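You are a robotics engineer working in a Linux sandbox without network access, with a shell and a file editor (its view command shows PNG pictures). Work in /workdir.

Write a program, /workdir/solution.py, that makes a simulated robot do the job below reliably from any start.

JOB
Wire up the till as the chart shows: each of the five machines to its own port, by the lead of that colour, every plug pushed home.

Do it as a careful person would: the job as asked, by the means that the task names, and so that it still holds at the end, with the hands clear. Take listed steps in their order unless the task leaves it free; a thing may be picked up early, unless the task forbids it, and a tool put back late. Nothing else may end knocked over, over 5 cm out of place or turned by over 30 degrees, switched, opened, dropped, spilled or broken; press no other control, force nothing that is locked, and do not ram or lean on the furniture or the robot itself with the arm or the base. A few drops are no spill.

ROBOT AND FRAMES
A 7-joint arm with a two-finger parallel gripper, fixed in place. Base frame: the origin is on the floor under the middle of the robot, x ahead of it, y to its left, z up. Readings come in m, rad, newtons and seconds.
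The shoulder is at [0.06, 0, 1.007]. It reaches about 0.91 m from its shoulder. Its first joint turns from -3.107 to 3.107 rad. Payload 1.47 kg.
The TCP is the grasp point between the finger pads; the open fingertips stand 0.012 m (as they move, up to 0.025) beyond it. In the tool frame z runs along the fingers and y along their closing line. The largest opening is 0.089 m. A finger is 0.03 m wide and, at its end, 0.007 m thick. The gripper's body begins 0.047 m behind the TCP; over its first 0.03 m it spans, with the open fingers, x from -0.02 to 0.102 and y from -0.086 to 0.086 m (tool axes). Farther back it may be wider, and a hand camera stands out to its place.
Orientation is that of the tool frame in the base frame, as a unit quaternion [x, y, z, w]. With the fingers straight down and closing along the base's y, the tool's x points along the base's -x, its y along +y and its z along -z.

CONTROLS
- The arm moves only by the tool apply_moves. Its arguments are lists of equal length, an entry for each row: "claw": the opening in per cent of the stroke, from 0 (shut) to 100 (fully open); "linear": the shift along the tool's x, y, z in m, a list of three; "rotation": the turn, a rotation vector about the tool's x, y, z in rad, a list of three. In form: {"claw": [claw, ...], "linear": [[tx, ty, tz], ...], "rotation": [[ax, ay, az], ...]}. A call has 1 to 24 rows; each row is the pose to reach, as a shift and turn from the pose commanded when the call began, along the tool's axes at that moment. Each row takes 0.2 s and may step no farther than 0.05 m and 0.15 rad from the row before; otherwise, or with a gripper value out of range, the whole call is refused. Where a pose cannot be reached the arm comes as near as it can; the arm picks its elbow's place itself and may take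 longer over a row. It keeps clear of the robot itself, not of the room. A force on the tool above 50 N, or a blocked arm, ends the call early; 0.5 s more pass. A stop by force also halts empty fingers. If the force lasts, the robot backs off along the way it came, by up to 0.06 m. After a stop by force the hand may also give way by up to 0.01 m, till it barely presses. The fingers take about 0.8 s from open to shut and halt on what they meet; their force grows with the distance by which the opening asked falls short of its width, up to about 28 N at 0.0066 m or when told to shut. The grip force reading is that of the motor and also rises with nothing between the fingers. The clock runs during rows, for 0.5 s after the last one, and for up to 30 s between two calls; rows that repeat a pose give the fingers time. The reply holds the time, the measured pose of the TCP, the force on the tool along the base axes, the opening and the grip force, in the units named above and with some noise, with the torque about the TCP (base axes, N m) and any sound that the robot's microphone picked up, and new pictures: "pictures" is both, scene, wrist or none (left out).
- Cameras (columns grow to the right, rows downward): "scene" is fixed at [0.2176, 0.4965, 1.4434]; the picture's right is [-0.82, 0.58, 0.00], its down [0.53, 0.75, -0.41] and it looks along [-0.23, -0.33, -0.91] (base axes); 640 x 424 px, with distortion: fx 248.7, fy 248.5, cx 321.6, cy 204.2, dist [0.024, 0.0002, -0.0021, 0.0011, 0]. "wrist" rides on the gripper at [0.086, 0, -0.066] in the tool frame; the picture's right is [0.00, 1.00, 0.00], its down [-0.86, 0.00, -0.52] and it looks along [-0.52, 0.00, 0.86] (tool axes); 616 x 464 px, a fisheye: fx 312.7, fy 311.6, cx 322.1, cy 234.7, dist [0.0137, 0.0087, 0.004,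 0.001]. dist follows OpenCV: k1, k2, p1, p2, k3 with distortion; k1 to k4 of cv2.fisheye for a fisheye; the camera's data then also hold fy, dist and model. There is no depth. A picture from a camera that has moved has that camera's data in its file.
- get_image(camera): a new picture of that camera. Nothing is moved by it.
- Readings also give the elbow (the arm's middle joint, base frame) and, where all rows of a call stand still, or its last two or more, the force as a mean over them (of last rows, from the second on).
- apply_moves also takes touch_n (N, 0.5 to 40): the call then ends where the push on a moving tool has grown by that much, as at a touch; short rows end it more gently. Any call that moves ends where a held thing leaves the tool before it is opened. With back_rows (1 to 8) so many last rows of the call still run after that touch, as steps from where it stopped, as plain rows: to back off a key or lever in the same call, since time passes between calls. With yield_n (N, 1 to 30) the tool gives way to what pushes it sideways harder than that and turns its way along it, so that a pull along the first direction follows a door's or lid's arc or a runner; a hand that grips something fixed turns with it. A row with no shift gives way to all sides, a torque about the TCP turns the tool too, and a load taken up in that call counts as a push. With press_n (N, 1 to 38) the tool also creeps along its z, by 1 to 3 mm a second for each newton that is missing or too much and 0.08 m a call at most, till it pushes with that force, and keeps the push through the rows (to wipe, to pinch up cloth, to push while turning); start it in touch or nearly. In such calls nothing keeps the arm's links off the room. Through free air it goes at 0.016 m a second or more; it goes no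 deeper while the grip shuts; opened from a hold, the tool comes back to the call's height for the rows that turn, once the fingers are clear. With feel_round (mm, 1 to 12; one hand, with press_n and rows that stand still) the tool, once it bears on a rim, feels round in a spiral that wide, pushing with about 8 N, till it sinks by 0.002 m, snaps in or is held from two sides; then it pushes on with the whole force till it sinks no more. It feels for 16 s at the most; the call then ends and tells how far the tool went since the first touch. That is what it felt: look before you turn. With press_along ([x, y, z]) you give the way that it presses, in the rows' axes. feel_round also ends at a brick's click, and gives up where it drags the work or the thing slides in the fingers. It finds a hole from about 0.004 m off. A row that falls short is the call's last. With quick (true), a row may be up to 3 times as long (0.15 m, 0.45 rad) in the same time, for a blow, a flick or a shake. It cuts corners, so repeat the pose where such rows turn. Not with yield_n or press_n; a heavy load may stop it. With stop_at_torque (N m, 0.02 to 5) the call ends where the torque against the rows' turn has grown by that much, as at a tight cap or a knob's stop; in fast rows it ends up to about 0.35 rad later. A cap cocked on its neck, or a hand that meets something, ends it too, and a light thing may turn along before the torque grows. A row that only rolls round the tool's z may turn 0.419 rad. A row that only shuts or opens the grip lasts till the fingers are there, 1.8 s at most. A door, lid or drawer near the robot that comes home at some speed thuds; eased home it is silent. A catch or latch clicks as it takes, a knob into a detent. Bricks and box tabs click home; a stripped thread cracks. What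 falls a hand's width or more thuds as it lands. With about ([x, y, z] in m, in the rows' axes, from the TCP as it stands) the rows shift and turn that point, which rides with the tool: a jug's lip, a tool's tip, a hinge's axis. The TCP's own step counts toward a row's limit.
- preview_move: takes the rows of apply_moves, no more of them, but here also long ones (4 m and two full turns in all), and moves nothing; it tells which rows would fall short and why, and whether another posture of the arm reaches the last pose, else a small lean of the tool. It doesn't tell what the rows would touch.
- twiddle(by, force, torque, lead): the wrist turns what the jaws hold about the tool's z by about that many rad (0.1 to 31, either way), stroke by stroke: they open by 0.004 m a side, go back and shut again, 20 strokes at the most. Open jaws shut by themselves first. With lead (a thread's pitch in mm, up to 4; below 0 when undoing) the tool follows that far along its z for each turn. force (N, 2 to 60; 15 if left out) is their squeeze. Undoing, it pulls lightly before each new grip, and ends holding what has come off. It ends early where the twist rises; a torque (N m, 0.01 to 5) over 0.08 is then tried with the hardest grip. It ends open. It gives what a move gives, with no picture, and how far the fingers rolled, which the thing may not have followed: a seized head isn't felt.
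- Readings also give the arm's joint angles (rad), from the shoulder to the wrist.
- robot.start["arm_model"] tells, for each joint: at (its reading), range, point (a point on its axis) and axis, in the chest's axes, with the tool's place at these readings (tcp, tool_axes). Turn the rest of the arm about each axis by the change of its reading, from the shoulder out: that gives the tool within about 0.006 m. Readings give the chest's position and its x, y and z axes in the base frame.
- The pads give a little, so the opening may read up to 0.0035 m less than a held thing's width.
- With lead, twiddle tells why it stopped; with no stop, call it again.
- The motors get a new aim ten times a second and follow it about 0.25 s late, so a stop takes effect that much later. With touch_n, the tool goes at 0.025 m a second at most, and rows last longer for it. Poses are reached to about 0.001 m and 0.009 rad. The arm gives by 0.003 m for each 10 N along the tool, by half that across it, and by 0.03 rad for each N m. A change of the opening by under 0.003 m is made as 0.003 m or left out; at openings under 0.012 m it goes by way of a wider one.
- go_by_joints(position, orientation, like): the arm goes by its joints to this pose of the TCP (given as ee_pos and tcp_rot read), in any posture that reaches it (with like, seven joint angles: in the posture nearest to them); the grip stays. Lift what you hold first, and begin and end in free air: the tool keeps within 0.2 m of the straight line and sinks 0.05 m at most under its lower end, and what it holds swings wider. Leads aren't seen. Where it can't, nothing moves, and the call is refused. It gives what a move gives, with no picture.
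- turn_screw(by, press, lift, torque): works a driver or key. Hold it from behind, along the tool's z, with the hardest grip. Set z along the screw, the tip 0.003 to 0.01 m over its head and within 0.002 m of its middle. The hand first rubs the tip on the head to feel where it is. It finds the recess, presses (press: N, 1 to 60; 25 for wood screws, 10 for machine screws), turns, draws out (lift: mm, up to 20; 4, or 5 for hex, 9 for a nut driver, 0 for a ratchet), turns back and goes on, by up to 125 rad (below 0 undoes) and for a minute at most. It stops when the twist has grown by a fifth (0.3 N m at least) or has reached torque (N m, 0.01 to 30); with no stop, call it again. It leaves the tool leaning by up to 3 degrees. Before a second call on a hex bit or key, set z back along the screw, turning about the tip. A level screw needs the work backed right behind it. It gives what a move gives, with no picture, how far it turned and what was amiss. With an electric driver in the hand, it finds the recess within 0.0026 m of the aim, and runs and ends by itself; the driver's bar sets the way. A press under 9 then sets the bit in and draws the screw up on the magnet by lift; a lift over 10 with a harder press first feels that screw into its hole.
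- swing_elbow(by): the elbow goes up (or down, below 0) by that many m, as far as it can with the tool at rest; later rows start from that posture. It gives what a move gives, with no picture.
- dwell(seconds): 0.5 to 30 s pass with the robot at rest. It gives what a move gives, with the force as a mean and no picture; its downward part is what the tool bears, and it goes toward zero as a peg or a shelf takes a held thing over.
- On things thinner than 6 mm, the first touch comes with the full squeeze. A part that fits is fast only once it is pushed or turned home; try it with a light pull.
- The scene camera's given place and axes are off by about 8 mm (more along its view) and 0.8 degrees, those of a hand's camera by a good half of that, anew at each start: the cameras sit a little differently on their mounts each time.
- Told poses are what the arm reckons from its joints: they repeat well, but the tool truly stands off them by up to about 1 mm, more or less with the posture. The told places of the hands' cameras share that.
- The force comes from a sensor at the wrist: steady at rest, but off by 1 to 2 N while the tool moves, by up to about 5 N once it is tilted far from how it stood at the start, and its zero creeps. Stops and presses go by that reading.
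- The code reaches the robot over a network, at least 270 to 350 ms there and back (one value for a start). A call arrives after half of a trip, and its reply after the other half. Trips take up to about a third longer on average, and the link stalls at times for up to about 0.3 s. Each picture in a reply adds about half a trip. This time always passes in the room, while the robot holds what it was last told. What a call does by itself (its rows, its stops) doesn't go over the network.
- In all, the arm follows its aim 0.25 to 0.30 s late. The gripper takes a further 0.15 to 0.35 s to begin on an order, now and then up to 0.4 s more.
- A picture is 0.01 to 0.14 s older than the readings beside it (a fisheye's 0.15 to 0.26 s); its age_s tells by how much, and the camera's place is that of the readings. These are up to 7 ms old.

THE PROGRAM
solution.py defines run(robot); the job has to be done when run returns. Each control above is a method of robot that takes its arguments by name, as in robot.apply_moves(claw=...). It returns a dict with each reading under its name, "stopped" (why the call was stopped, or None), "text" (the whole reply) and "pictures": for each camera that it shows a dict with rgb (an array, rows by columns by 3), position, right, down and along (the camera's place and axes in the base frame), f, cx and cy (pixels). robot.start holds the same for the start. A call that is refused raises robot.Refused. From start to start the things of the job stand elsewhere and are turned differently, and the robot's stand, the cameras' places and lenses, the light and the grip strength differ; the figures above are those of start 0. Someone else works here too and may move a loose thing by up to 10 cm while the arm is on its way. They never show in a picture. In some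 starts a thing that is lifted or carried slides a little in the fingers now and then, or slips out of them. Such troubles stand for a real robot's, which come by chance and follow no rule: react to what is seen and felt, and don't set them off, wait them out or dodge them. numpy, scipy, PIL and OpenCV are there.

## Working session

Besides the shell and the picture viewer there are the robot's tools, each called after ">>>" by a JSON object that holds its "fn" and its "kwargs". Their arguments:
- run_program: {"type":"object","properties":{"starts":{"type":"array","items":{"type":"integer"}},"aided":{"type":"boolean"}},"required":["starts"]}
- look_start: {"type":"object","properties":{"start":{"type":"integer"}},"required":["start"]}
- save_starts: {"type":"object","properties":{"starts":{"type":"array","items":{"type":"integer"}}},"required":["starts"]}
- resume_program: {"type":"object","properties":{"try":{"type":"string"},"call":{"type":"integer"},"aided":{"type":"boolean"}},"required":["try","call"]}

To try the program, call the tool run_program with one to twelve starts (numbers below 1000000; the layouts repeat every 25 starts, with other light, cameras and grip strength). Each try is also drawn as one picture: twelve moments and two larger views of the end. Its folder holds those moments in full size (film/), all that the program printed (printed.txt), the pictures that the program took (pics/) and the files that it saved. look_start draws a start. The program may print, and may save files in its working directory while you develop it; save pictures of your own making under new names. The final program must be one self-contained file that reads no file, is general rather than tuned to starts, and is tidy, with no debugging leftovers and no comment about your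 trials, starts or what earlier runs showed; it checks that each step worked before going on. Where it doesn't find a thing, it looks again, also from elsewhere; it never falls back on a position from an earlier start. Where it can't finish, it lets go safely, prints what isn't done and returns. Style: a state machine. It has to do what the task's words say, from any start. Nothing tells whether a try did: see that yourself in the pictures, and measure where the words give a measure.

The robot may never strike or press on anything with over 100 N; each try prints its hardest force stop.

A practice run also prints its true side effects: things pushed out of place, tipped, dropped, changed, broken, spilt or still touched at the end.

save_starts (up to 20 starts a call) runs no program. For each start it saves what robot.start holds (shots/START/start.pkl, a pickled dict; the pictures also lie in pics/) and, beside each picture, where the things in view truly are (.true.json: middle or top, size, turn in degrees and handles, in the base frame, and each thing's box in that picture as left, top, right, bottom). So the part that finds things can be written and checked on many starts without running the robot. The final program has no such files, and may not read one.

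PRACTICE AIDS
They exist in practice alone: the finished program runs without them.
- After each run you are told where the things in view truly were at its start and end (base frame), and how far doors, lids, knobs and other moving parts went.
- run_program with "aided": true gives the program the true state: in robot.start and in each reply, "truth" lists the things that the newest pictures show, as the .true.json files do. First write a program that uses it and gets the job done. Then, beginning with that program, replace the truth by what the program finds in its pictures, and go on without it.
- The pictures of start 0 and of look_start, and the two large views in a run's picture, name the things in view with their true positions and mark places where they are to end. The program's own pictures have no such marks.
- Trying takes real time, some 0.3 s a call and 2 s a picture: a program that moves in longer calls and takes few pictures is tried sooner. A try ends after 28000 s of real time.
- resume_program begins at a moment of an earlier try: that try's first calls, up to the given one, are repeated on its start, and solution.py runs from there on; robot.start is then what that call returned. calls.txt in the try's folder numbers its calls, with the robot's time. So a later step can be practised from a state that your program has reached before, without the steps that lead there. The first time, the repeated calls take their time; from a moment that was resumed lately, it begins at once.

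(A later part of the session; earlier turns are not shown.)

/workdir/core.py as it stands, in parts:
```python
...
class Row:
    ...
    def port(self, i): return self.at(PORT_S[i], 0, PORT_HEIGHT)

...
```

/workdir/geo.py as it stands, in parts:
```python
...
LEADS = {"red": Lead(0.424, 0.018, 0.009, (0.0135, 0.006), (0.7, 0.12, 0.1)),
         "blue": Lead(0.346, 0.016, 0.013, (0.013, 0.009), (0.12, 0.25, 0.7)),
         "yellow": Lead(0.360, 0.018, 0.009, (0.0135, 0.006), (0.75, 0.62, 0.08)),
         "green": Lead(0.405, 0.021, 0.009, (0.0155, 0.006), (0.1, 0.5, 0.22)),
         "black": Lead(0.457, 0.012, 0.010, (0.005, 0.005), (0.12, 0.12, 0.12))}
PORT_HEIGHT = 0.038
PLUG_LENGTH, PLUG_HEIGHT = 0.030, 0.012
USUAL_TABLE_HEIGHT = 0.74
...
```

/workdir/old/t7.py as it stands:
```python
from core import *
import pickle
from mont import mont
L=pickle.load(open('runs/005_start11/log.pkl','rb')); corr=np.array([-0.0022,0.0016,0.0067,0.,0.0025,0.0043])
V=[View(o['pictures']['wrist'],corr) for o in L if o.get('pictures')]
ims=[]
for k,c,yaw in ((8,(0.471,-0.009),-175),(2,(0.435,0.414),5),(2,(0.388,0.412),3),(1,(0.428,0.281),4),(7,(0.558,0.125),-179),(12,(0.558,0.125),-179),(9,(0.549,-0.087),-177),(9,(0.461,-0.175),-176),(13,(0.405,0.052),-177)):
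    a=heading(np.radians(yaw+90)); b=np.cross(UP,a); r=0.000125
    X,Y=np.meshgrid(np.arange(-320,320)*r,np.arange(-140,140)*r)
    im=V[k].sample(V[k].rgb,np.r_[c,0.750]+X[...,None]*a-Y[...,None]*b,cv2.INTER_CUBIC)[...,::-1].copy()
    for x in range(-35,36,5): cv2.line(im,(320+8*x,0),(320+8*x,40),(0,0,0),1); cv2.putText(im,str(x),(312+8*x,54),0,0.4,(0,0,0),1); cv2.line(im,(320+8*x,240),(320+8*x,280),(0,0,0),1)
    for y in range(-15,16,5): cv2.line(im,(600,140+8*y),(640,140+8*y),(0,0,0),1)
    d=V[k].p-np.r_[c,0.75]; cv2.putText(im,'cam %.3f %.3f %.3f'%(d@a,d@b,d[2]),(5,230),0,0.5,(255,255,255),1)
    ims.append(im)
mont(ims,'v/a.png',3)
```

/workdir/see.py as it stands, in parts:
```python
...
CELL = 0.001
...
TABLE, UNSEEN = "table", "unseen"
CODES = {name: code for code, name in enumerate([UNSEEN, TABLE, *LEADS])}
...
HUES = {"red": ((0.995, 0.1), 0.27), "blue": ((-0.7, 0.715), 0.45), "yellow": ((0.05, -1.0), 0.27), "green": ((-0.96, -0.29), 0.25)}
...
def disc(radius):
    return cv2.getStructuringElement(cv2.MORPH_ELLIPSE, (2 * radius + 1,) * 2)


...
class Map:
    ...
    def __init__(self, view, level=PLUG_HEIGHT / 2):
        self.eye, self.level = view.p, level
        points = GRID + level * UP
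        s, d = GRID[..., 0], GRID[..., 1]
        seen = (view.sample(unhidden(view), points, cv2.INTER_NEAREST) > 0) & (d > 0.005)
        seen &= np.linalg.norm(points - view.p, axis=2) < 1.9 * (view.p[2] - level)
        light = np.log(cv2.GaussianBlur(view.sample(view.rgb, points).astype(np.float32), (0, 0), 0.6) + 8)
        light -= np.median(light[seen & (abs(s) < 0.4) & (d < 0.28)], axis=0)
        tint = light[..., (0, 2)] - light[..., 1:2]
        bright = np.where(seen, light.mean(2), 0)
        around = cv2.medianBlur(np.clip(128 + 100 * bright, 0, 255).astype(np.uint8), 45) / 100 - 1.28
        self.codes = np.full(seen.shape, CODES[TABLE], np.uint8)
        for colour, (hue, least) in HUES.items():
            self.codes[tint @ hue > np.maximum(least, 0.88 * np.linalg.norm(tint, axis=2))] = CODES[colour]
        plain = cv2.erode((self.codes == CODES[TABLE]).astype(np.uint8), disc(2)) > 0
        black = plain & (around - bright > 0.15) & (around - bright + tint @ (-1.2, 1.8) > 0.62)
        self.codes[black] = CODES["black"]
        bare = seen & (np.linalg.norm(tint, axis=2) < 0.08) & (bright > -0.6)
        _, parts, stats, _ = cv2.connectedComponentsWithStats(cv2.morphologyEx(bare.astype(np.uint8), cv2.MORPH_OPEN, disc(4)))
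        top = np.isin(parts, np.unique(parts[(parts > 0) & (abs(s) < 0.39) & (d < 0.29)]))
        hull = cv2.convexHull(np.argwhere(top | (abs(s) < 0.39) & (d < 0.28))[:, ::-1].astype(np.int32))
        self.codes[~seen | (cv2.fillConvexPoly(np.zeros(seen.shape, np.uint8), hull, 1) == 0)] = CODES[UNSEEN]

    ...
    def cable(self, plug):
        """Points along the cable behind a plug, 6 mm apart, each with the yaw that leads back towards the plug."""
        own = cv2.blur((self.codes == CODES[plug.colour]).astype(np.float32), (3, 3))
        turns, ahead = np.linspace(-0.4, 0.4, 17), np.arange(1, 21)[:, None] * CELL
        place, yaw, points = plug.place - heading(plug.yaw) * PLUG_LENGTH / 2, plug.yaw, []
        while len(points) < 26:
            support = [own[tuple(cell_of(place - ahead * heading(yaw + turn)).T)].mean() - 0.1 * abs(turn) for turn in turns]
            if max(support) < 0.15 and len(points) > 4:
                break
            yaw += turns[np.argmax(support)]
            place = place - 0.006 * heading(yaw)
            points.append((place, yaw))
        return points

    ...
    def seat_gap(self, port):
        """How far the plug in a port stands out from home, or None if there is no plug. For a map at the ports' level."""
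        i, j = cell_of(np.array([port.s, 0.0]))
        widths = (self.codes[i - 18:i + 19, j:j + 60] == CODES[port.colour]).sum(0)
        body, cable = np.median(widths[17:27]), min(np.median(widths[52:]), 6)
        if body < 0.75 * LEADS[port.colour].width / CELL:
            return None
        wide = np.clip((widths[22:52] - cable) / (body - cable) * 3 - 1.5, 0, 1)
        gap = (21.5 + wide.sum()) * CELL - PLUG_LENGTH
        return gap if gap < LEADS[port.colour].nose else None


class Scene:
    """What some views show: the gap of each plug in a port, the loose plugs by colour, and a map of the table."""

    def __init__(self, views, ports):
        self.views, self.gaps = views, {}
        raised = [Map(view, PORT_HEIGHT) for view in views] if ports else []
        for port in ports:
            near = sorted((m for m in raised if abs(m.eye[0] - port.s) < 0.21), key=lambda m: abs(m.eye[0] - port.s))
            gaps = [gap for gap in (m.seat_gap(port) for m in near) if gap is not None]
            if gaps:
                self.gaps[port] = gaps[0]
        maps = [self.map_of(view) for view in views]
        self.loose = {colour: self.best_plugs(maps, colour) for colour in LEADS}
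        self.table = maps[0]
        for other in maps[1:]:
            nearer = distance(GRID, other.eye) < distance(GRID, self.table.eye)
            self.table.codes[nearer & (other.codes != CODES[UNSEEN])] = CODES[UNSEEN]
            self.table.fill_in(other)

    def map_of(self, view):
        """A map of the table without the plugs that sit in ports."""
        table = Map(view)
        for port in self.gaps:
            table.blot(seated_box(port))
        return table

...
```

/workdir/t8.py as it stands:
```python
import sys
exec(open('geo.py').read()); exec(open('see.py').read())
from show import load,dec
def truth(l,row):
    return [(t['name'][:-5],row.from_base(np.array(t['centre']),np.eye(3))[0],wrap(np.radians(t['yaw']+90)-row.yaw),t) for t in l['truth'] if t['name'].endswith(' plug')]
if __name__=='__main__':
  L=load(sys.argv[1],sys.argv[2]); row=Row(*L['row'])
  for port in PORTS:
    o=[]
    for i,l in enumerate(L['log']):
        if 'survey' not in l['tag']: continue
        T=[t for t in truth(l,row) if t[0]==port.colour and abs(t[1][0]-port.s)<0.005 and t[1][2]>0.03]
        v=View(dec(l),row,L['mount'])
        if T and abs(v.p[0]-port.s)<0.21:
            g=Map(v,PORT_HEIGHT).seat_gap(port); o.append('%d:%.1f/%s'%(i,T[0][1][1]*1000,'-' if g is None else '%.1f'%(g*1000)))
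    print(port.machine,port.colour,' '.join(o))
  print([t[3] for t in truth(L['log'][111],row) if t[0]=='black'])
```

View /workdir/v/a.png

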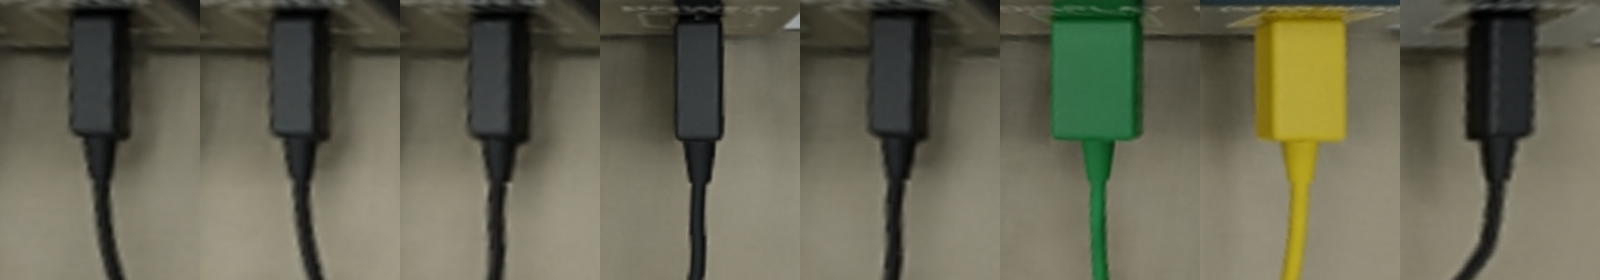

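```bash
cd /workdir && python - <<'EOF'
s=open('see.py').read()
old=s[s.index("        bright = np.where(seen"):s.index("        bare = seen &")]
new='''        bright = light.mean(2)
        self.codes = np.full(seen.shape, CODES[TABLE], np.uint8)
        for colour, (hue, least) in HUES.items():
            self.codes[tint @ hue > np.maximum(least, 0.88 * np.linalg.norm(tint, axis=2))] = CODES[colour]
        plain = self.codes == CODES[TABLE]
        ground = np.where(seen & plain & (bright > -0.7), bright, 0.0)
        dark = cv2.medianBlur(np.clip(128 + 100 * ground, 0, 255).astype(np.uint8), 45) / 100 - 1.28 - bright
        black = (cv2.erode(plain.astype(np.uint8), disc(2)) > 0) & (dark > 0.15) & (dark + tint @ (-1.2, 1.8) > 0.62)
        self.codes[black | plain & (dark > 0.6) & (cv2.dilate(black.astype(np.uint8), disc(2)) > 0)] = CODES["black"]
'''
s=s.replace(old,new)
old=s[s.index("        body, cable = np.median"):s.index("class Scene")]
new='''        body = np.percentile(widths[17:28], 75)
        if body < 0.85 * LEADS[port.colour].width / CELL:
            return None
        # The plug's back is where the width drops to that of the cable's sleeve.
        wide = np.clip((widths[27:48] - SLEEVE_WIDTH / CELL) / (body - SLEEVE_WIDTH / CELL) * 2 - 0.5, 0, 1)
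        gap = (26.5 + np.maximum.accumulate(wide[::-1]).sum()) * CELL - PLUG_LENGTH
        return gap if gap < LEADS[port.colour].nose else None


'''
s=s.replace(old,new)
old=s[s.index("        for other in maps[1:]:"):s.index("    def map_of")]
s=s.replace(old,"        self.table.codes = np.max([table.codes for table in maps], axis=0)\n\n")
s=s.replace("while len(points) < 26:","while len(points) < 50:")
open('see.py','w').write(s)
s=open('geo.py').read()
s=s.replace("PLUG_LENGTH, PLUG_HEIGHT = 0.030, 0.012","PLUG_LENGTH, PLUG_HEIGHT, SLEEVE_WIDTH = 0.030, 0.012, 0.008")
open('geo.py','w').write(s)
EOF
python t8.py 11 24 | cut -c1-330; python t8.py 11 14 | cut -c1-250;  python t8.py 11 8 | cut -c1-250; python t7.py 11 24 69,70 80 110,111 90,91 54,55 75,76
```

```text
scanner red 127:15.9/1.0 130:15.9/0.4
printer blue 130:13.7/-0.4
till red 69:15.7/0.3 76:15.7/0.5 82:15.7/0.3 85:15.7/0.5 88:15.7/0.5 90:15.7/0.5 93:15.7/0.5 96:15.7/0.5 99:15.7/0.5 102:15.7/0.5 105:15.7/0.5 108:15.7/0.7 111:15.7/0.5 112:15.7/0.5 115:15.7/0.5 119:15.7/1.1 122:15.7/0.5 125:15.7/0.5 127:15.7/0.9 130:15.7/0.5
till blue 45:13.6/-0.5 49:13.6/-0.2 52:13.6/-0.3 55:13.6/-0.5 58:13.6/-0.3 60:13.6/-0.5 63:13.6/-0.2 66:13.6/-0.5 69:13.6/-0.5 76:13.6/-0.4 82:13.6/-0.3 85:13.6/-0.4 88:13.6/-0.2 90:13.6/-0.4 93:13.6/-0.1 96:13.6/-0.2 99:13.6/-0.2 102:13.6/-0.1 105:13.6/-0.1 108:13.6/0.1 111:13.6/-0.2 112:13.6/-0.1 115:13.6/-0.2 119:13.6/0.2 122
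till yellow 90:15.7/1.2 91:15.7/1.2 92:15.7/0.8 93:15.7/1.3 95:15.7/1.2 96:15.7/1.5 98:15.7/1.0 99:15.7/1.5 101:17.1/2.1 102:17.1/2.6 104:17.1/2.1 105:17.1/2.8 107:17.1/2.4 108:17.1/3.2 110:17.1/2.3 111:17.1/3.1 115:15.7/1.5 116:15.7/1.0 118:15.7/1.2 119:15.7/1.7 121:15.7/1.1 122:15.7/1.2 124:15.7/1.0 125:15.7/1.5 127:15.7/1.7 1
till green 57:15.6/0.0 61:15.6/0.1 64:15.6/0.1 67:15.6/0.1 70:15.6/-0.1 75:15.6/0.4 81:15.6/0.3 84:15.6/0.1 87:15.6/0.2 91:15.6/0.2 92:15.6/0.1 95:15.6/0.4 98:15.6/-0.1 101:15.6/0.3 104:15.6/0.2 107:15.6/0.6 110:15.6/0.2 113:15.6/0.2 116:15.6/0.2 118:15.6/0.2 121:15.6/0.2 124:15.6/0.3 128:15.6/0.2 131:15.6/-0.1
till black 84:15.6/-0.6 87:15.6/-0.5 91:15.6/-0.5 110:15.6/0.0 113:15.6/0.0 116:15.6/-0.4 118:18.4/1.5 124:14.9/-0.8 128:14.9/-1.0 131:14.9/-0.8
card reader yellow 87:15.5/0.3 91:15.5/0.7 92:15.5/0.3 95:15.5/0.9 98:15.5/0.3 107:16.2/1.2 110:16.2/1.1 113:16.2/1.0 116:16.2/1.0 118:16.2/1.0 121:16.2/0.8 124:16.2/0.8 128:16.2/0.7 131:16.2/1.0
display green 51:15.5/0.5 54:15.5/0.5 57:15.5/0.3 61:15.5/0.4 64:15.5/0.4 67:15.5/0.4 70:15.5/0.5 75:15.5/0.5 81:15.5/0.5 84:15.5/0.4 87:15.5/0.5 91:15.5/0.5 92:15.5/0.4 95:15.5/0.8 98:15.5/0.3 101:15.5/0.5 104:15.5/0.5 107:15.5/0.8 110:15.5/0.7 113:15.5/0.5 116:15.5/0.5 118:15.5/0.5 121:15.5/0.5 124:15.5/0.5 128:15.5/0.5 131:15
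battery black 75:15.4/-0.1 81:15.4/-0.5 84:15.4/-0.7 87:15.4/-0.3 91:15.4/-0.1 92:15.4/-0.7 95:15.4/-0.1 98:15.4/-0.9 101:15.4/-0.3 104:15.4/-0.1 107:15.4/-0.3 110:15.4/-0.3 113:15.4/-0.3 116:15.4/-0.1 118:15.4/-0.3 121:15.4/-0.5 124:15.4/-0.5 128:15.4/-0.7 131:15.4/-0.3
[{'name': 'black plug', 'centre': [0.485, 0.384, 0.779], 'size': [0.012, 0.012, 0.05], 'yaw': -63.0, 'tilt': 89, 'foot_top_z': [0.771, 0.786]}, {'name': 'black plug', 'centre': [0.67, 0.199, 0.778], 'size': [0.012, 0.012, 0.05], 'yaw': -45.0, 'tilt': 91, 'foot_top_z': [0.771, 0.784]}]
scanner red 34:14.5/0.4 38:14.5/0.6 41:14.5/0.2 45:14.5/0.9 48:14.5/0.6 51:14.5/0.6 54:14.5/0.6 57:14.5/0.5 60:14.5/0.3 62:14.5/0.4 65:14.5/0.3 68:14.5/0.3 71:14.5/0.3
printer blue 16:12.6/-0.5 19:12.6/-0.5 22:12.6/-0.2 25:12.6/-0.2 28:12.6/-0.2 31:12.6/-0.5 34:12.6/-0.2 38:12.6/-0.5 41:12.6/-0.7 45:12.6/-0.2 48:12.6/-0.2 51:12.6/-0.2 54:12.6/-0.2 57:12.6/-0.2 60:12.6/-0.5 62:12.6/-0.5 65:12.6/-0.5 68:12.6/-0.5 71:
till red 41:15.7/0.4 45:15.7/0.5 48:15.7/0.4 51:15.7/0.5 54:15.0/0.7 57:15.0/0.5 60:15.0/0.6 62:15.0/0.4 65:15.0/0.4 68:15.0/0.4 71:15.0/0.5
till blue 71:12.9/-1.0
till yellow 62:15.1/0.8 63:15.1/1.0 65:15.1/0.8 66:15.1/1.0 68:15.1/0.8 69:15.1/0.5 71:15.1/0.6 72:15.1/1.4
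till green 56:15.9/1.3 59:15.9/1.3 63:15.9/1.6 66:15.9/1.4 69:15.9/1.0 72:15.9/1.6
till black 47:15.3/-0.1 50:15.3/-0.1 53:15.3/0.5 56:15.3/0.0 59:15.3/-0.1 63:15.3/0.0 66:15.3/0.5 69:15.3/-0.2 72:15.3/-0.1
card reader yellow 59:16.1/0.3 63:16.1/0.8 66:16.1/1.0 69:16.1/0.5 72:16.1/0.8
display green 53:15.6/0.6 56:16.3/0.3 59:16.3/0.1 63:16.3/0.4 66:16.3/0.5 69:16.3/0.0 72:16.3/0.5
battery black 44:15.7/-1.0 47:15.7/-1.0 50:15.7/-0.9 53:15.7/-0.9 56:15.7/-1.3 59:15.7/-1.0 63:15.7/-0.7 66:15.7/-1.1 69:15.7/-1.0 72:15.7/-0.9
scanner red 53:15.8/0.6 56:15.8/0.8 60:15.8/0.7 63:15.8/0.9
printer blue 26:13.8/0.0 29:13.8/-0.2 33:13.0/-0.7 36:13.0/-0.5 39:13.0/-0.5 42:13.0/-0.5 45:13.8/-0.2 48:13.8/-0.5 51:13.8/-0.2 53:13.8/-0.7 56:13.8/-0.5 60:13.8/-0.2 63:13.8/-0.2
till red 56:15.2/0.4 60:15.2/0.5 63:15.2/0.4
till blue 29:13.9/-0.5 33:13.2/-0.7 36:13.2/-0.8 39:13.2/-0.7 42:13.2/-0.8 45:13.9/-0.3 48:13.9/-0.5 51:13.9/-0.5 53:13.9/-0.8 56:13.9/-0.7 60:13.9/-0.3 63:13.9/-0.3
till yellow 62:15.3/1.1 63:15.3/1.1
till green 50:15.3/0.5 54:15.3/0.7 57:15.3/0.6 59:15.3/0.7 62:15.3/0.9
till black 38:15.4/-0.5 41:15.4/-0.2 44:15.4/-0.2 47:15.4/-0.2 50:15.4/-0.5 54:15.4/-0.2 57:15.4/-0.2 59:15.4/-0.2 62:15.4/-0.4
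card reader yellow 59:16.1/1.2 62:16.1/0.8
display green 44:16.2/0.9 47:16.2/0.6 50:16.2/0.5 54:16.2/0.5 57:16.2/0.5 59:16.2/0.6 62:16.2/0.8
battery black 32:15.6/-0.9 35:15.6/-0.9 38:15.6/-0.8 41:15.6/-0.9 44:15.6/-0.6 47:15.6/-0.7 50:15.6/-0.9 54:15.6/-0.7 57:15.6/-0.9 59:15.6/-0.7 62:15.6/-0.7
69,70 0.65 {'tillgre': np.float64(-0.1), 'tillblu': np.float64(-0.5), 'tillred': np.float64(0.3), 'dispgre': np.float64(0.5)}
80 0.29 {'tillred': np.float64(5.0)}
110,111 0.44 {'cardyel': np.float64(1.1), 'tillgre': np.float64(0.2), 'battbla': np.float64(-0.3), 'tillblu': np.float64(-0.2), 'tillyel': np.float64(3.1), 'tillred': np.float64(0.5), 'dispgre': np.float64(0.7), 'tillbla': np.float64(0.0)}
90,91 0.43 {'cardyel': np.float64(0.7), 'tillgre': np.float64(0.2), 'battbla': np.float64(-0.1), 'tillblu': np.float64(-0.4), 'tillyel': np.float64(1.2), 'tillred': np.float64(0.5), 'dispgre': np.float64(0.5), 'tillbla': np.float64(-0.5)}
54,55 0.75 {'tillblu': np.float64(-0.5), 'dispgre': np.float64(0.5)}
75,76 0.66 {'tillgre': np.float64(0.4), 'battbla': np.float64(-0.1), 'tillblu': np.float64(-0.4), 'tillred': np.float64(0.5), 'dispgre': np.float64(0.5)}Traceback (most recent call last):
  File "/workdir/t8.py", line 17, in <module>
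    print([t[3] for t in truth(L['log'][111],row) if t[0]=='black'])
                               ~~~~~~~~^^^^^
IndexError: list index out of range
Traceback (most recent call last):
  File "/workdir/t8.py", line 17, in <module>
    print([t[3] for t in truth(L['log'][111],row) if t[0]=='black'])
                               ~~~~~~~~^^^^^
IndexError: list index out of range
```

View /workdir/v/a.png

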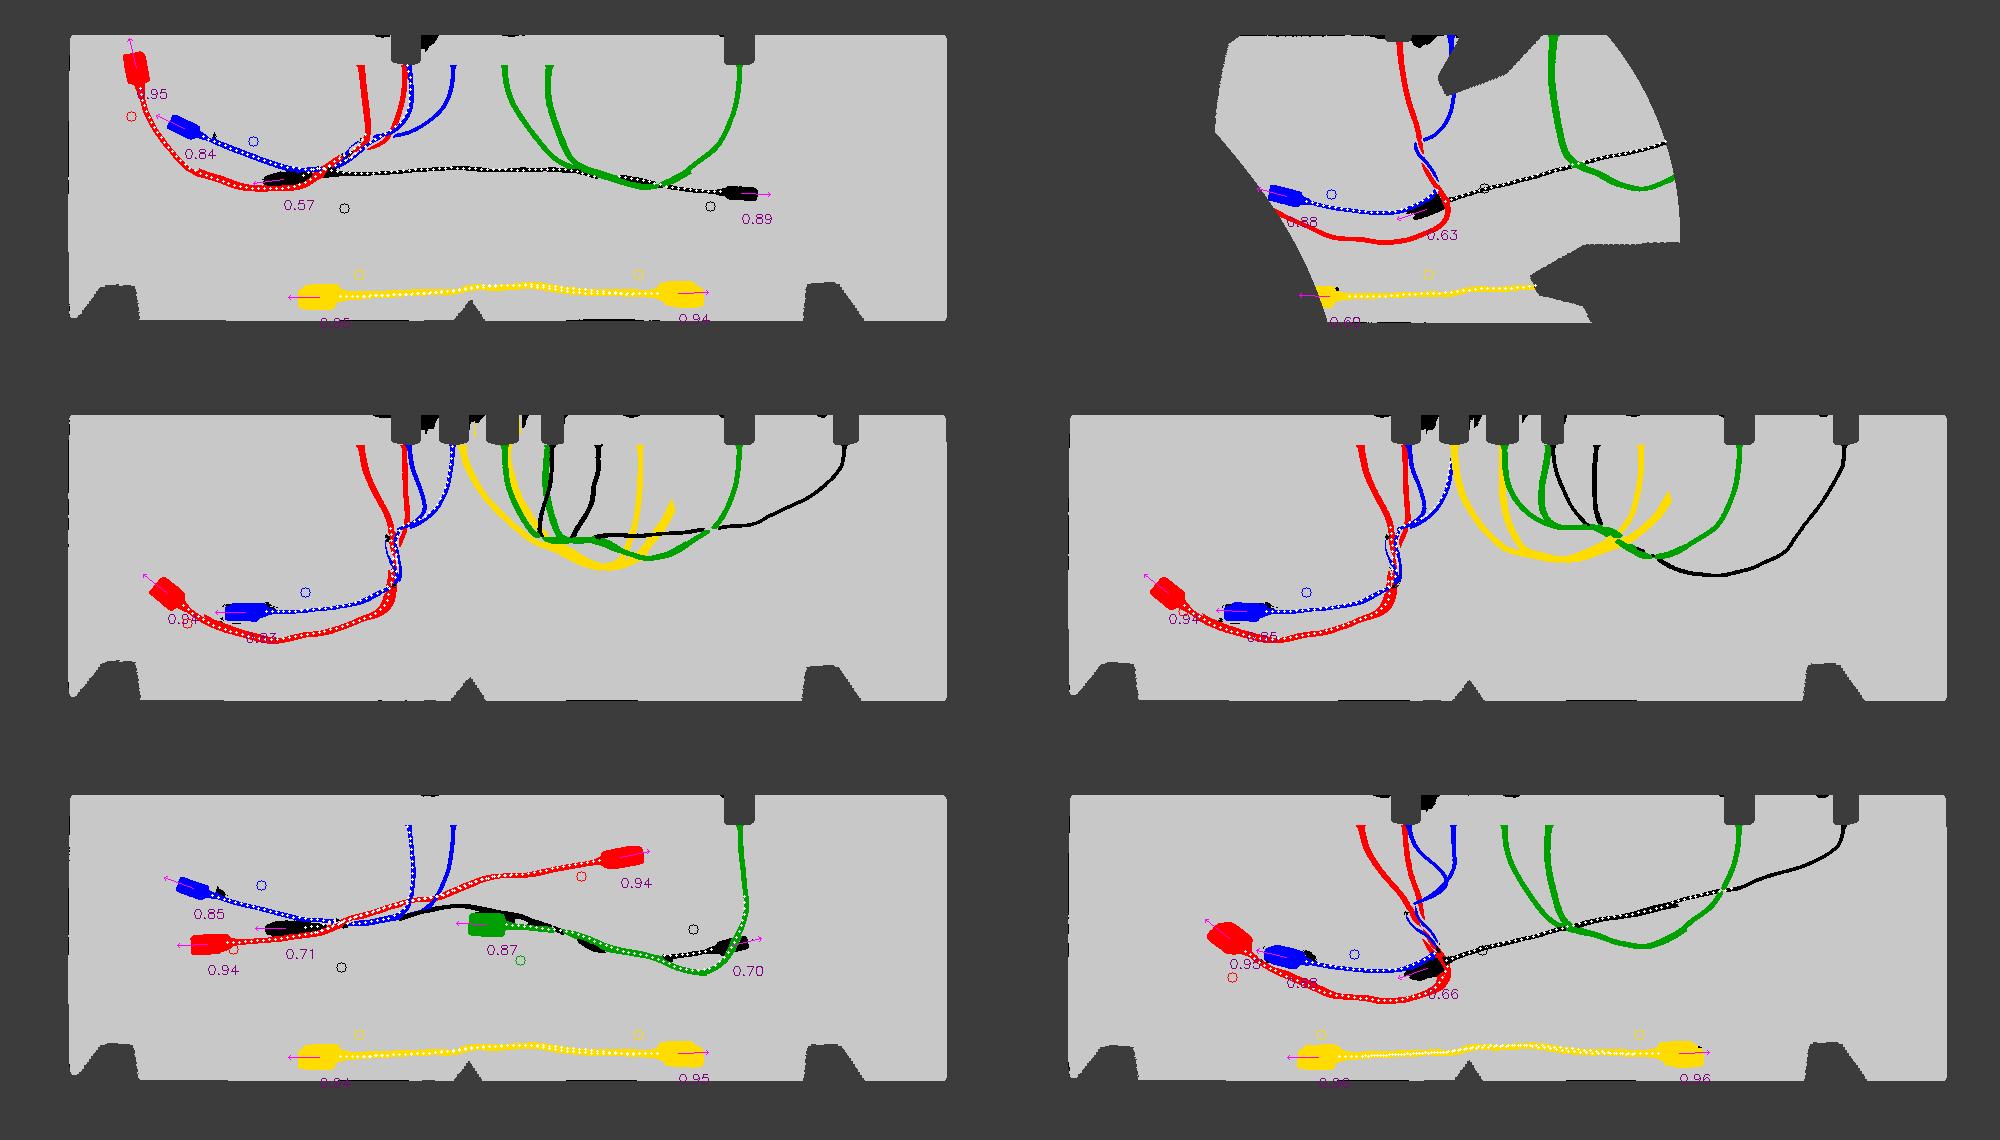

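```bash
cd /workdir && ls && cat mk.sh && cat geo.py
```

```text
__pycache__
arm.py
cl.sh
cols.pkl
core.py
dev.py
exp3.py
geo.py
job.py
lay.py
mk.sh
mont.py
old
pics
pr.sh
rows.pkl
runs
see.py
shots
show.py
solution.py
start0
t1.py
t2.py
t3.py
t4.py
t5.py
t6.py
t7.py
t8.py
t9.py
v
#!/bin/bash
cd /workdir; if [ "$1" = final ]; then cat geo.py see.py arm.py job.py > solution.py; else cat geo.py see.py arm.py job.py dev.py > solution.py; fi
python -m py_compile solution.py && wc -l solution.py
"""Wires up the till: plugs each lead into its machine and into the till's port of the same colour.

Places are given in the frame of the machine row: s runs along it to the left, d out from its face
towards the robot, h up from the table. A pose is (s, d, h, yaw, lean, roll); yaw 0 faces the machines.
"""
from collections import Counter, namedtuple

import cv2
import numpy as np
from scipy.optimize import least_squares
from scipy.spatial.transform import Rotation

UP = np.array([0.0, 0.0, 1.0])
OUT = np.array([0.0, 1.0, 0.0])

# The equipment. A port's shade is that of its machine's face; its lean lets the hand clear the machine.
Port = namedtuple("Port", "machine colour s shade lean")
PORTS = [Port("scanner", "red", 0.315, 0.15, 0.55), Port("printer", "blue", 0.190, 0.6, 0.38),
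         Port("till", "red", 0.086, 0.15, 0.2), Port("till", "blue", 0.043, 0.15, 0.12),
         Port("till", "yellow", 0.0, 0.15, 0.12), Port("till", "green", -0.043, 0.15, 0.12),
         Port("till", "black", -0.086, 0.15, 0.12), Port("card reader", "yellow", -0.165, 0.2, 0.12),
         Port("display", "green", -0.2525, 0.15, 0.42), Port("battery", "black", -0.348, 0.45, 0.3)]
Lead = namedtuple("Lead", "length width nose socket paint")
LEADS = {"red": Lead(0.424, 0.018, 0.009, (0.0135, 0.006), (0.7, 0.12, 0.1)),
         "blue": Lead(0.346, 0.016, 0.013, (0.013, 0.009), (0.12, 0.25, 0.7)),
         "yellow": Lead(0.360, 0.018, 0.009, (0.0135, 0.006), (0.75, 0.62, 0.08)),
         "green": Lead(0.405, 0.021, 0.009, (0.0155, 0.006), (0.1, 0.5, 0.22)),
         "black": Lead(0.457, 0.012, 0.010, (0.005, 0.005), (0.12, 0.12, 0.12))}
PORT_HEIGHT = 0.038
PLUG_LENGTH, PLUG_HEIGHT, SLEEVE_WIDTH = 0.030, 0.012, 0.008
USUAL_TABLE_HEIGHT = 0.74
# Boxes round the machines and their rail: least and greatest s, d and h.
MACHINES = [(0.28, 0.35, -0.12, 0.0, 0.0, 0.08), (0.285, 0.345, -0.10, -0.027, 0.0, 0.138),
            (0.13, 0.25, -0.16, 0.0, 0.0, 0.112), (0.135, 0.245, -0.16, -0.012, 0.0, 0.12),
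            (-0.11, 0.11, -0.16, 0.0, 0.0, 0.076), (-0.2, -0.13, -0.16, 0.0, 0.0, 0.066),
            (-0.287, -0.218, -0.1, 0.0, 0.0, 0.066), (-0.305, -0.2, -0.1, -0.055, 0.0, 0.225),
            (-0.39, -0.307, -0.16, 0.0, 0.0, 0.116), (-0.41, 0.38, -0.17, 0.003, 0.0, 0.007)]

# The hand.
STROKE = 0.089
FINGER_TIP, FINGER_WIDTH, FINGER_THICKNESS = 0.025, 0.030, 0.007
CAMERA = np.array([0.086, 0.0, -0.066])
FINGERS_DOWN = np.array([[0.0, -1.0, 0.0], [-1.0, 0.0, 0.0], [0.0, 0.0, -1.0]])


# ---------------------------------------------------------------- geometry

def rot(vector):
    return Rotation.from_rotvec(vector).as_matrix()


def rotvec(matrix):
    return Rotation.from_matrix(matrix).as_rotvec()


def wrap(angle):
    return (angle + np.pi) % (2 * np.pi) - np.pi


def heading(yaw):
    return np.array([np.sin(yaw), -np.cos(yaw), 0.0])


def yaw_of(vector):
    return np.arctan2(vector[0], -vector[1])


def tool_axes(yaw, lean, roll):
    """The camera's side of the hand looks along yaw; lean tips the fingers that way, roll to the left of it."""
    return Rotation.from_euler("ZYX", [yaw, -roll, -lean]).as_matrix() @ FINGERS_DOWN


def pose_placing(point, place, yaw, lean=0.0, roll=0.0):
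    """The pose that brings a point of the hand (tool frame) to a place."""
    return np.r_[place - tool_axes(yaw, lean, roll) @ point, yaw, lean, roll]


def shifted(pose, shift):
    return np.r_[pose[:3] + shift, pose[3:]]


def distance(a, b):
    return np.linalg.norm(a[..., :2] - b[..., :2], axis=-1)


def port_place(port):
    return np.array([port.s, 0.0, PORT_HEIGHT])


def partner(port):
    return next(other for other in PORTS if other.colour == port.colour and other != port)


def seated_box(port):
    """The box round a plug in this port."""
    half = LEADS[port.colour].width / 2
    return port.s - half, port.s + half, 0.0, PLUG_LENGTH + 0.005, PORT_HEIGHT - PLUG_HEIGHT / 2, PORT_HEIGHT + PLUG_HEIGHT / 2


class Row:
    """Where the machine row stands in the base frame."""

    def __init__(self, x, y, z, yaw):
        self.origin, self.yaw = np.array([x, y, z]), yaw
        self.axes = rot(UP * (yaw + np.pi / 2))

    def to_base(self, p, R):
        return self.origin + self.axes @ p, self.axes @ R

    def from_base(self, p, R):
        return self.axes.T @ (p - self.origin), self.axes.T @ R


BASE = Row(0.0, 0.0, USUAL_TABLE_HEIGHT, -np.pi / 2)


def hand_parts(opening):
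    """The hand as convex parts, each a list of corners in the tool frame."""
    def prism(x0, x1, outline):
        return np.array([(x, y, z) for x in (x0, x1) for y, z in outline])

    parts = [prism(-0.027, 0.027, [(-0.053, -0.047), (0.053, -0.047), (-0.053, -0.08), (0.053, -0.08)]),
             prism(-0.038, 0.038, [(-0.053, -0.09), (0.053, -0.09), (-0.055, -0.19), (0.055, -0.19)]),
             prism(-0.061, -0.03, [(-0.02, -0.08), (0.02, -0.08), (-0.02, -0.12), (0.02, -0.12)]),
             prism(0.07, 0.103, [(-0.017, -0.047), (0.017, -0.047), (-0.017, -0.095), (0.017, -0.095)])]
    rise = 0.013 * (opening / STROKE) ** 3
    finger = [(0.015, [(0, FINGER_TIP), (0.007, FINGER_TIP), (0, 0.008), (0.007, 0.008)]),
              (0.016, [(0, 0.008), (0.013, 0.008), (0, -0.03), (0.018, -0.02)]),
              (0.012, [(0.018, -0.02), (0.052, -0.04), (0.052, -0.056), (0.0, -0.05)])]
    for side in (1, -1):
        for x, outline in finger:
            parts.append(prism(-x, x, [(side * (opening / 2 + y), z - rise) for y, z in outline]))
    return parts


def clearance(pose, opening, boxes):
    """How far the hand keeps from these boxes."""
    shares = np.linspace(0, 1, 7)[:, None, None]
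    i, j = np.triu_indices(8, 1)
    points = np.concatenate([(part[i] * shares + part[j] * (1 - shares)).reshape(-1, 3) for part in hand_parts(opening)])
    points, boxes = (pose[:3] + points @ tool_axes(*pose[3:]).T)[:, None], np.array(boxes)
    return np.maximum(boxes[:, 0::2] - points, points - boxes[:, 1::2]).max(2).min()


# ---------------------------------------------------------------- finding the row

class View:
    """A picture of the wrist camera. mount is the camera's shift and turn from its told place."""

    def __init__(self, reply, row, mount):
        picture = reply["pictures"]["wrist"]
        self.rgb, self.opening = picture["rgb"], reply["grip_width"]
        axes = np.stack([picture["right"], picture["down"], picture["along"]], 1)
        self.told = np.array(picture["position"]), Rotation.from_matrix(axes).as_matrix()
        self.told_tool = np.array(reply["ee_pos"]), Rotation.from_quat(reply["tcp_rot"]).as_matrix()
        self.f, self.c = np.array([picture["f"], picture["fy"]]), np.array([picture["cx"], picture["cy"]])
        self.k = np.array(picture["dist"])
        self.place(row, mount)

    def place(self, row, mount):
        p, R = self.told
        self.p, self.R = row.from_base(p + R @ mount[:3], R @ rot(mount[3:]))
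        self.tool = row.from_base(*self.told_tool)

    def stretch(self, angle):
        a, k = angle * angle, self.k
        return 1 + a * (k[0] + a * (k[1] + a * (k[2] + a * k[3])))

    def project(self, points):
        local = (points - self.p) @ self.R
        radius = np.maximum(np.hypot(local[..., 0], local[..., 1]), 1e-9)
        angle = np.arctan2(radius, local[..., 2])
        return local[..., :2] * (angle * self.stretch(angle) / radius)[..., None] * self.f + self.c

    def ray(self, pixel):
        offset = (pixel - self.c) / self.f
        angle = radius = max(np.linalg.norm(offset), 1e-9)
        for _ in range(8):
            angle = radius / self.stretch(angle)
        return self.R @ np.r_[offset * np.sin(angle) / radius, np.cos(angle)]

    def sample(self, image, points, interpolation=cv2.INTER_LINEAR):
        pixels = self.project(points).astype(np.float32)
        return cv2.remap(image, pixels[..., 0], pixels[..., 1], interpolation)


def coloured_spots(view):
    """Yields the colour and place of each small coloured patch, supposing it to lie at the ports' height."""
    h, s, v = np.moveaxis(cv2.cvtColor(view.rgb, cv2.COLOR_RGB2HSV).astype(int), -1, 0)
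    masks = {"red": (s > 100) & ((h < 9) | (h > 168)), "yellow": (s > 110) & (h > 17) & (h < 36),
             "green": (s > 95) & (h > 50) & (h < 87), "blue": (s > 115) & (h > 101) & (h < 122)}
    for colour, mask in masks.items():
        mask = cv2.morphologyEx((mask & (v > 35)).astype(np.uint8), cv2.MORPH_CLOSE, np.ones((3, 3), np.uint8))
        _, _, stats, centres = cv2.connectedComponentsWithStats(mask)
        for stat, centre in zip(stats[1:], centres[1:]):
            ray = view.ray(centre)
            if stat[4] >= 6 and ray[2] < -0.3:
                depth = (PORT_HEIGHT - view.p[2]) / ray[2]
                if max(stat[2:4]) * depth / view.f[0] < 0.05:
                    yield colour, (view.p + ray * depth)[:2]


def spot_row(view):
    """The row whose ports best fit the coloured spots in a view placed in the base's axes, and about how many fit."""
    found = list(coloured_spots(view))
    best, best_score = None, 0.0
    if not found:
        return best, best_score
    spots, along = np.array([place for _, place in found]), np.array([port.s for port in PORTS])
    alike = np.array([[colour == port.colour for port in PORTS] for colour, _ in found])
    pairs = np.argwhere(alike)
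    for i, a in pairs:
        for j, b in pairs:
            span, line = along[a] - along[b], spots[i] - spots[j]
            if span < 0.08 or abs(np.hypot(*line) - span) > 0.006 + 0.04 * span:
                continue
            left = line / np.hypot(*line)
            origin = (spots[i] + spots[j] - left * (along[a] + along[b])) / 2
            miss = np.linalg.norm(spots[:, None] - (origin + along[:, None] * left), axis=2)
            score = np.exp(-0.5 * (np.where(alike, miss, 1.0).min(0) / 0.008) ** 2).sum()
            if score > best_score and 0.3 < origin @ [left[1], -left[0]] < 0.9:
                best, best_score = Row(*origin, USUAL_TABLE_HEIGHT, np.arctan2(-left[0], left[1])), score
    return best, best_score


def match_port(view, port, search):
    """The pixel where a port shows, within search (m) of where it is expected, or None."""
    cell, lead, guess = 0.00025, LEADS[port.colour], port_place(port)
    depth, pixel = np.linalg.norm(guess - view.p), view.project(guess)
    if (pixel < 20).any() or (pixel > np.array(view.rgb.shape[1::-1]) - 20).any() or view.p[1] < 0.33 * depth:
        return None
    n = int(search / cell)
    S, H = np.meshgrid(np.arange(-72 - n, 73 + n) * cell, np.arange(-54 - n, 55 + n) * cell)
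    pattern = np.full((109, 145, 3), port.shade, np.float32)
    for (w, h), paint in (((0.029, 0.023), (0.7,) * 3), ((0.0266, 0.0206), lead.paint), (lead.socket, (0.08,) * 3)):
        cover = np.clip(0.5 - np.maximum(abs(S) - w / 2, abs(H) - h / 2) / cell, 0, 1)[n:-n, n:-n, None]
        pattern += (cover * (paint - pattern)).astype(np.float32)
    pattern = cv2.GaussianBlur(pattern, (0, 0), max(1.0, 0.9 * depth / view.f[0] / cell))
    patch = view.sample(view.rgb, guess + np.stack([S, 0 * S, H], -1), cv2.INTER_CUBIC).astype(np.float32) / 255
    score = cv2.matchTemplate(*(a - cv2.GaussianBlur(a, (0, 0), 10) for a in (patch, pattern)), cv2.TM_CCOEFF_NORMED)
    r, c = np.unravel_index(score.argmax(), score.shape)
    if score[r, c] < 0.7 or not (0 < r < 2 * n and 0 < c < 2 * n):
        return None
    ds, dh = (0.5 * (a - b) / (a - 2 * top + b) for a, top, b in (score[r, c - 1:c + 2], score[r - 1:r + 2, c]))
    return view.project(guess + cell * np.array([c - n + ds, 0, r - n + dh]))


def calibrate(views, row, mount, height_doubt, searches):
    """Fits the row's place and the camera's mount to the ports seen. Gives None where too few of them fit."""
    x, height = np.r_[mount, row.origin, row.yaw], row.origin[2]

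    def misfit(x):
        for view in views:
            view.place(Row(*x[6:]), x[:6])
        errors = [view.project(port_place(port)) - pixel for view, port, pixel in seen]
        return np.concatenate(errors + [x[:3] / 0.01, x[3:6] / 0.02, [(x[8] - height) / height_doubt]])

    for search in searches:
        seen = []
        misfit(x)
        sightings = [(view, port, match_port(view, port, search)) for view in views for port in PORTS]
        seen = [sighting for sighting in sightings if sighting[2] is not None]
        if len(seen) < 10:
            return None
        x = least_squares(misfit, x, loss="soft_l1", f_scale=0.5, x_scale=0.001).x
    if np.median(abs(misfit(x))) > 0.6 or len({port for _, port, _ in seen}) < 7:
        return None
    return Row(*x[6:]), x[:6]
```

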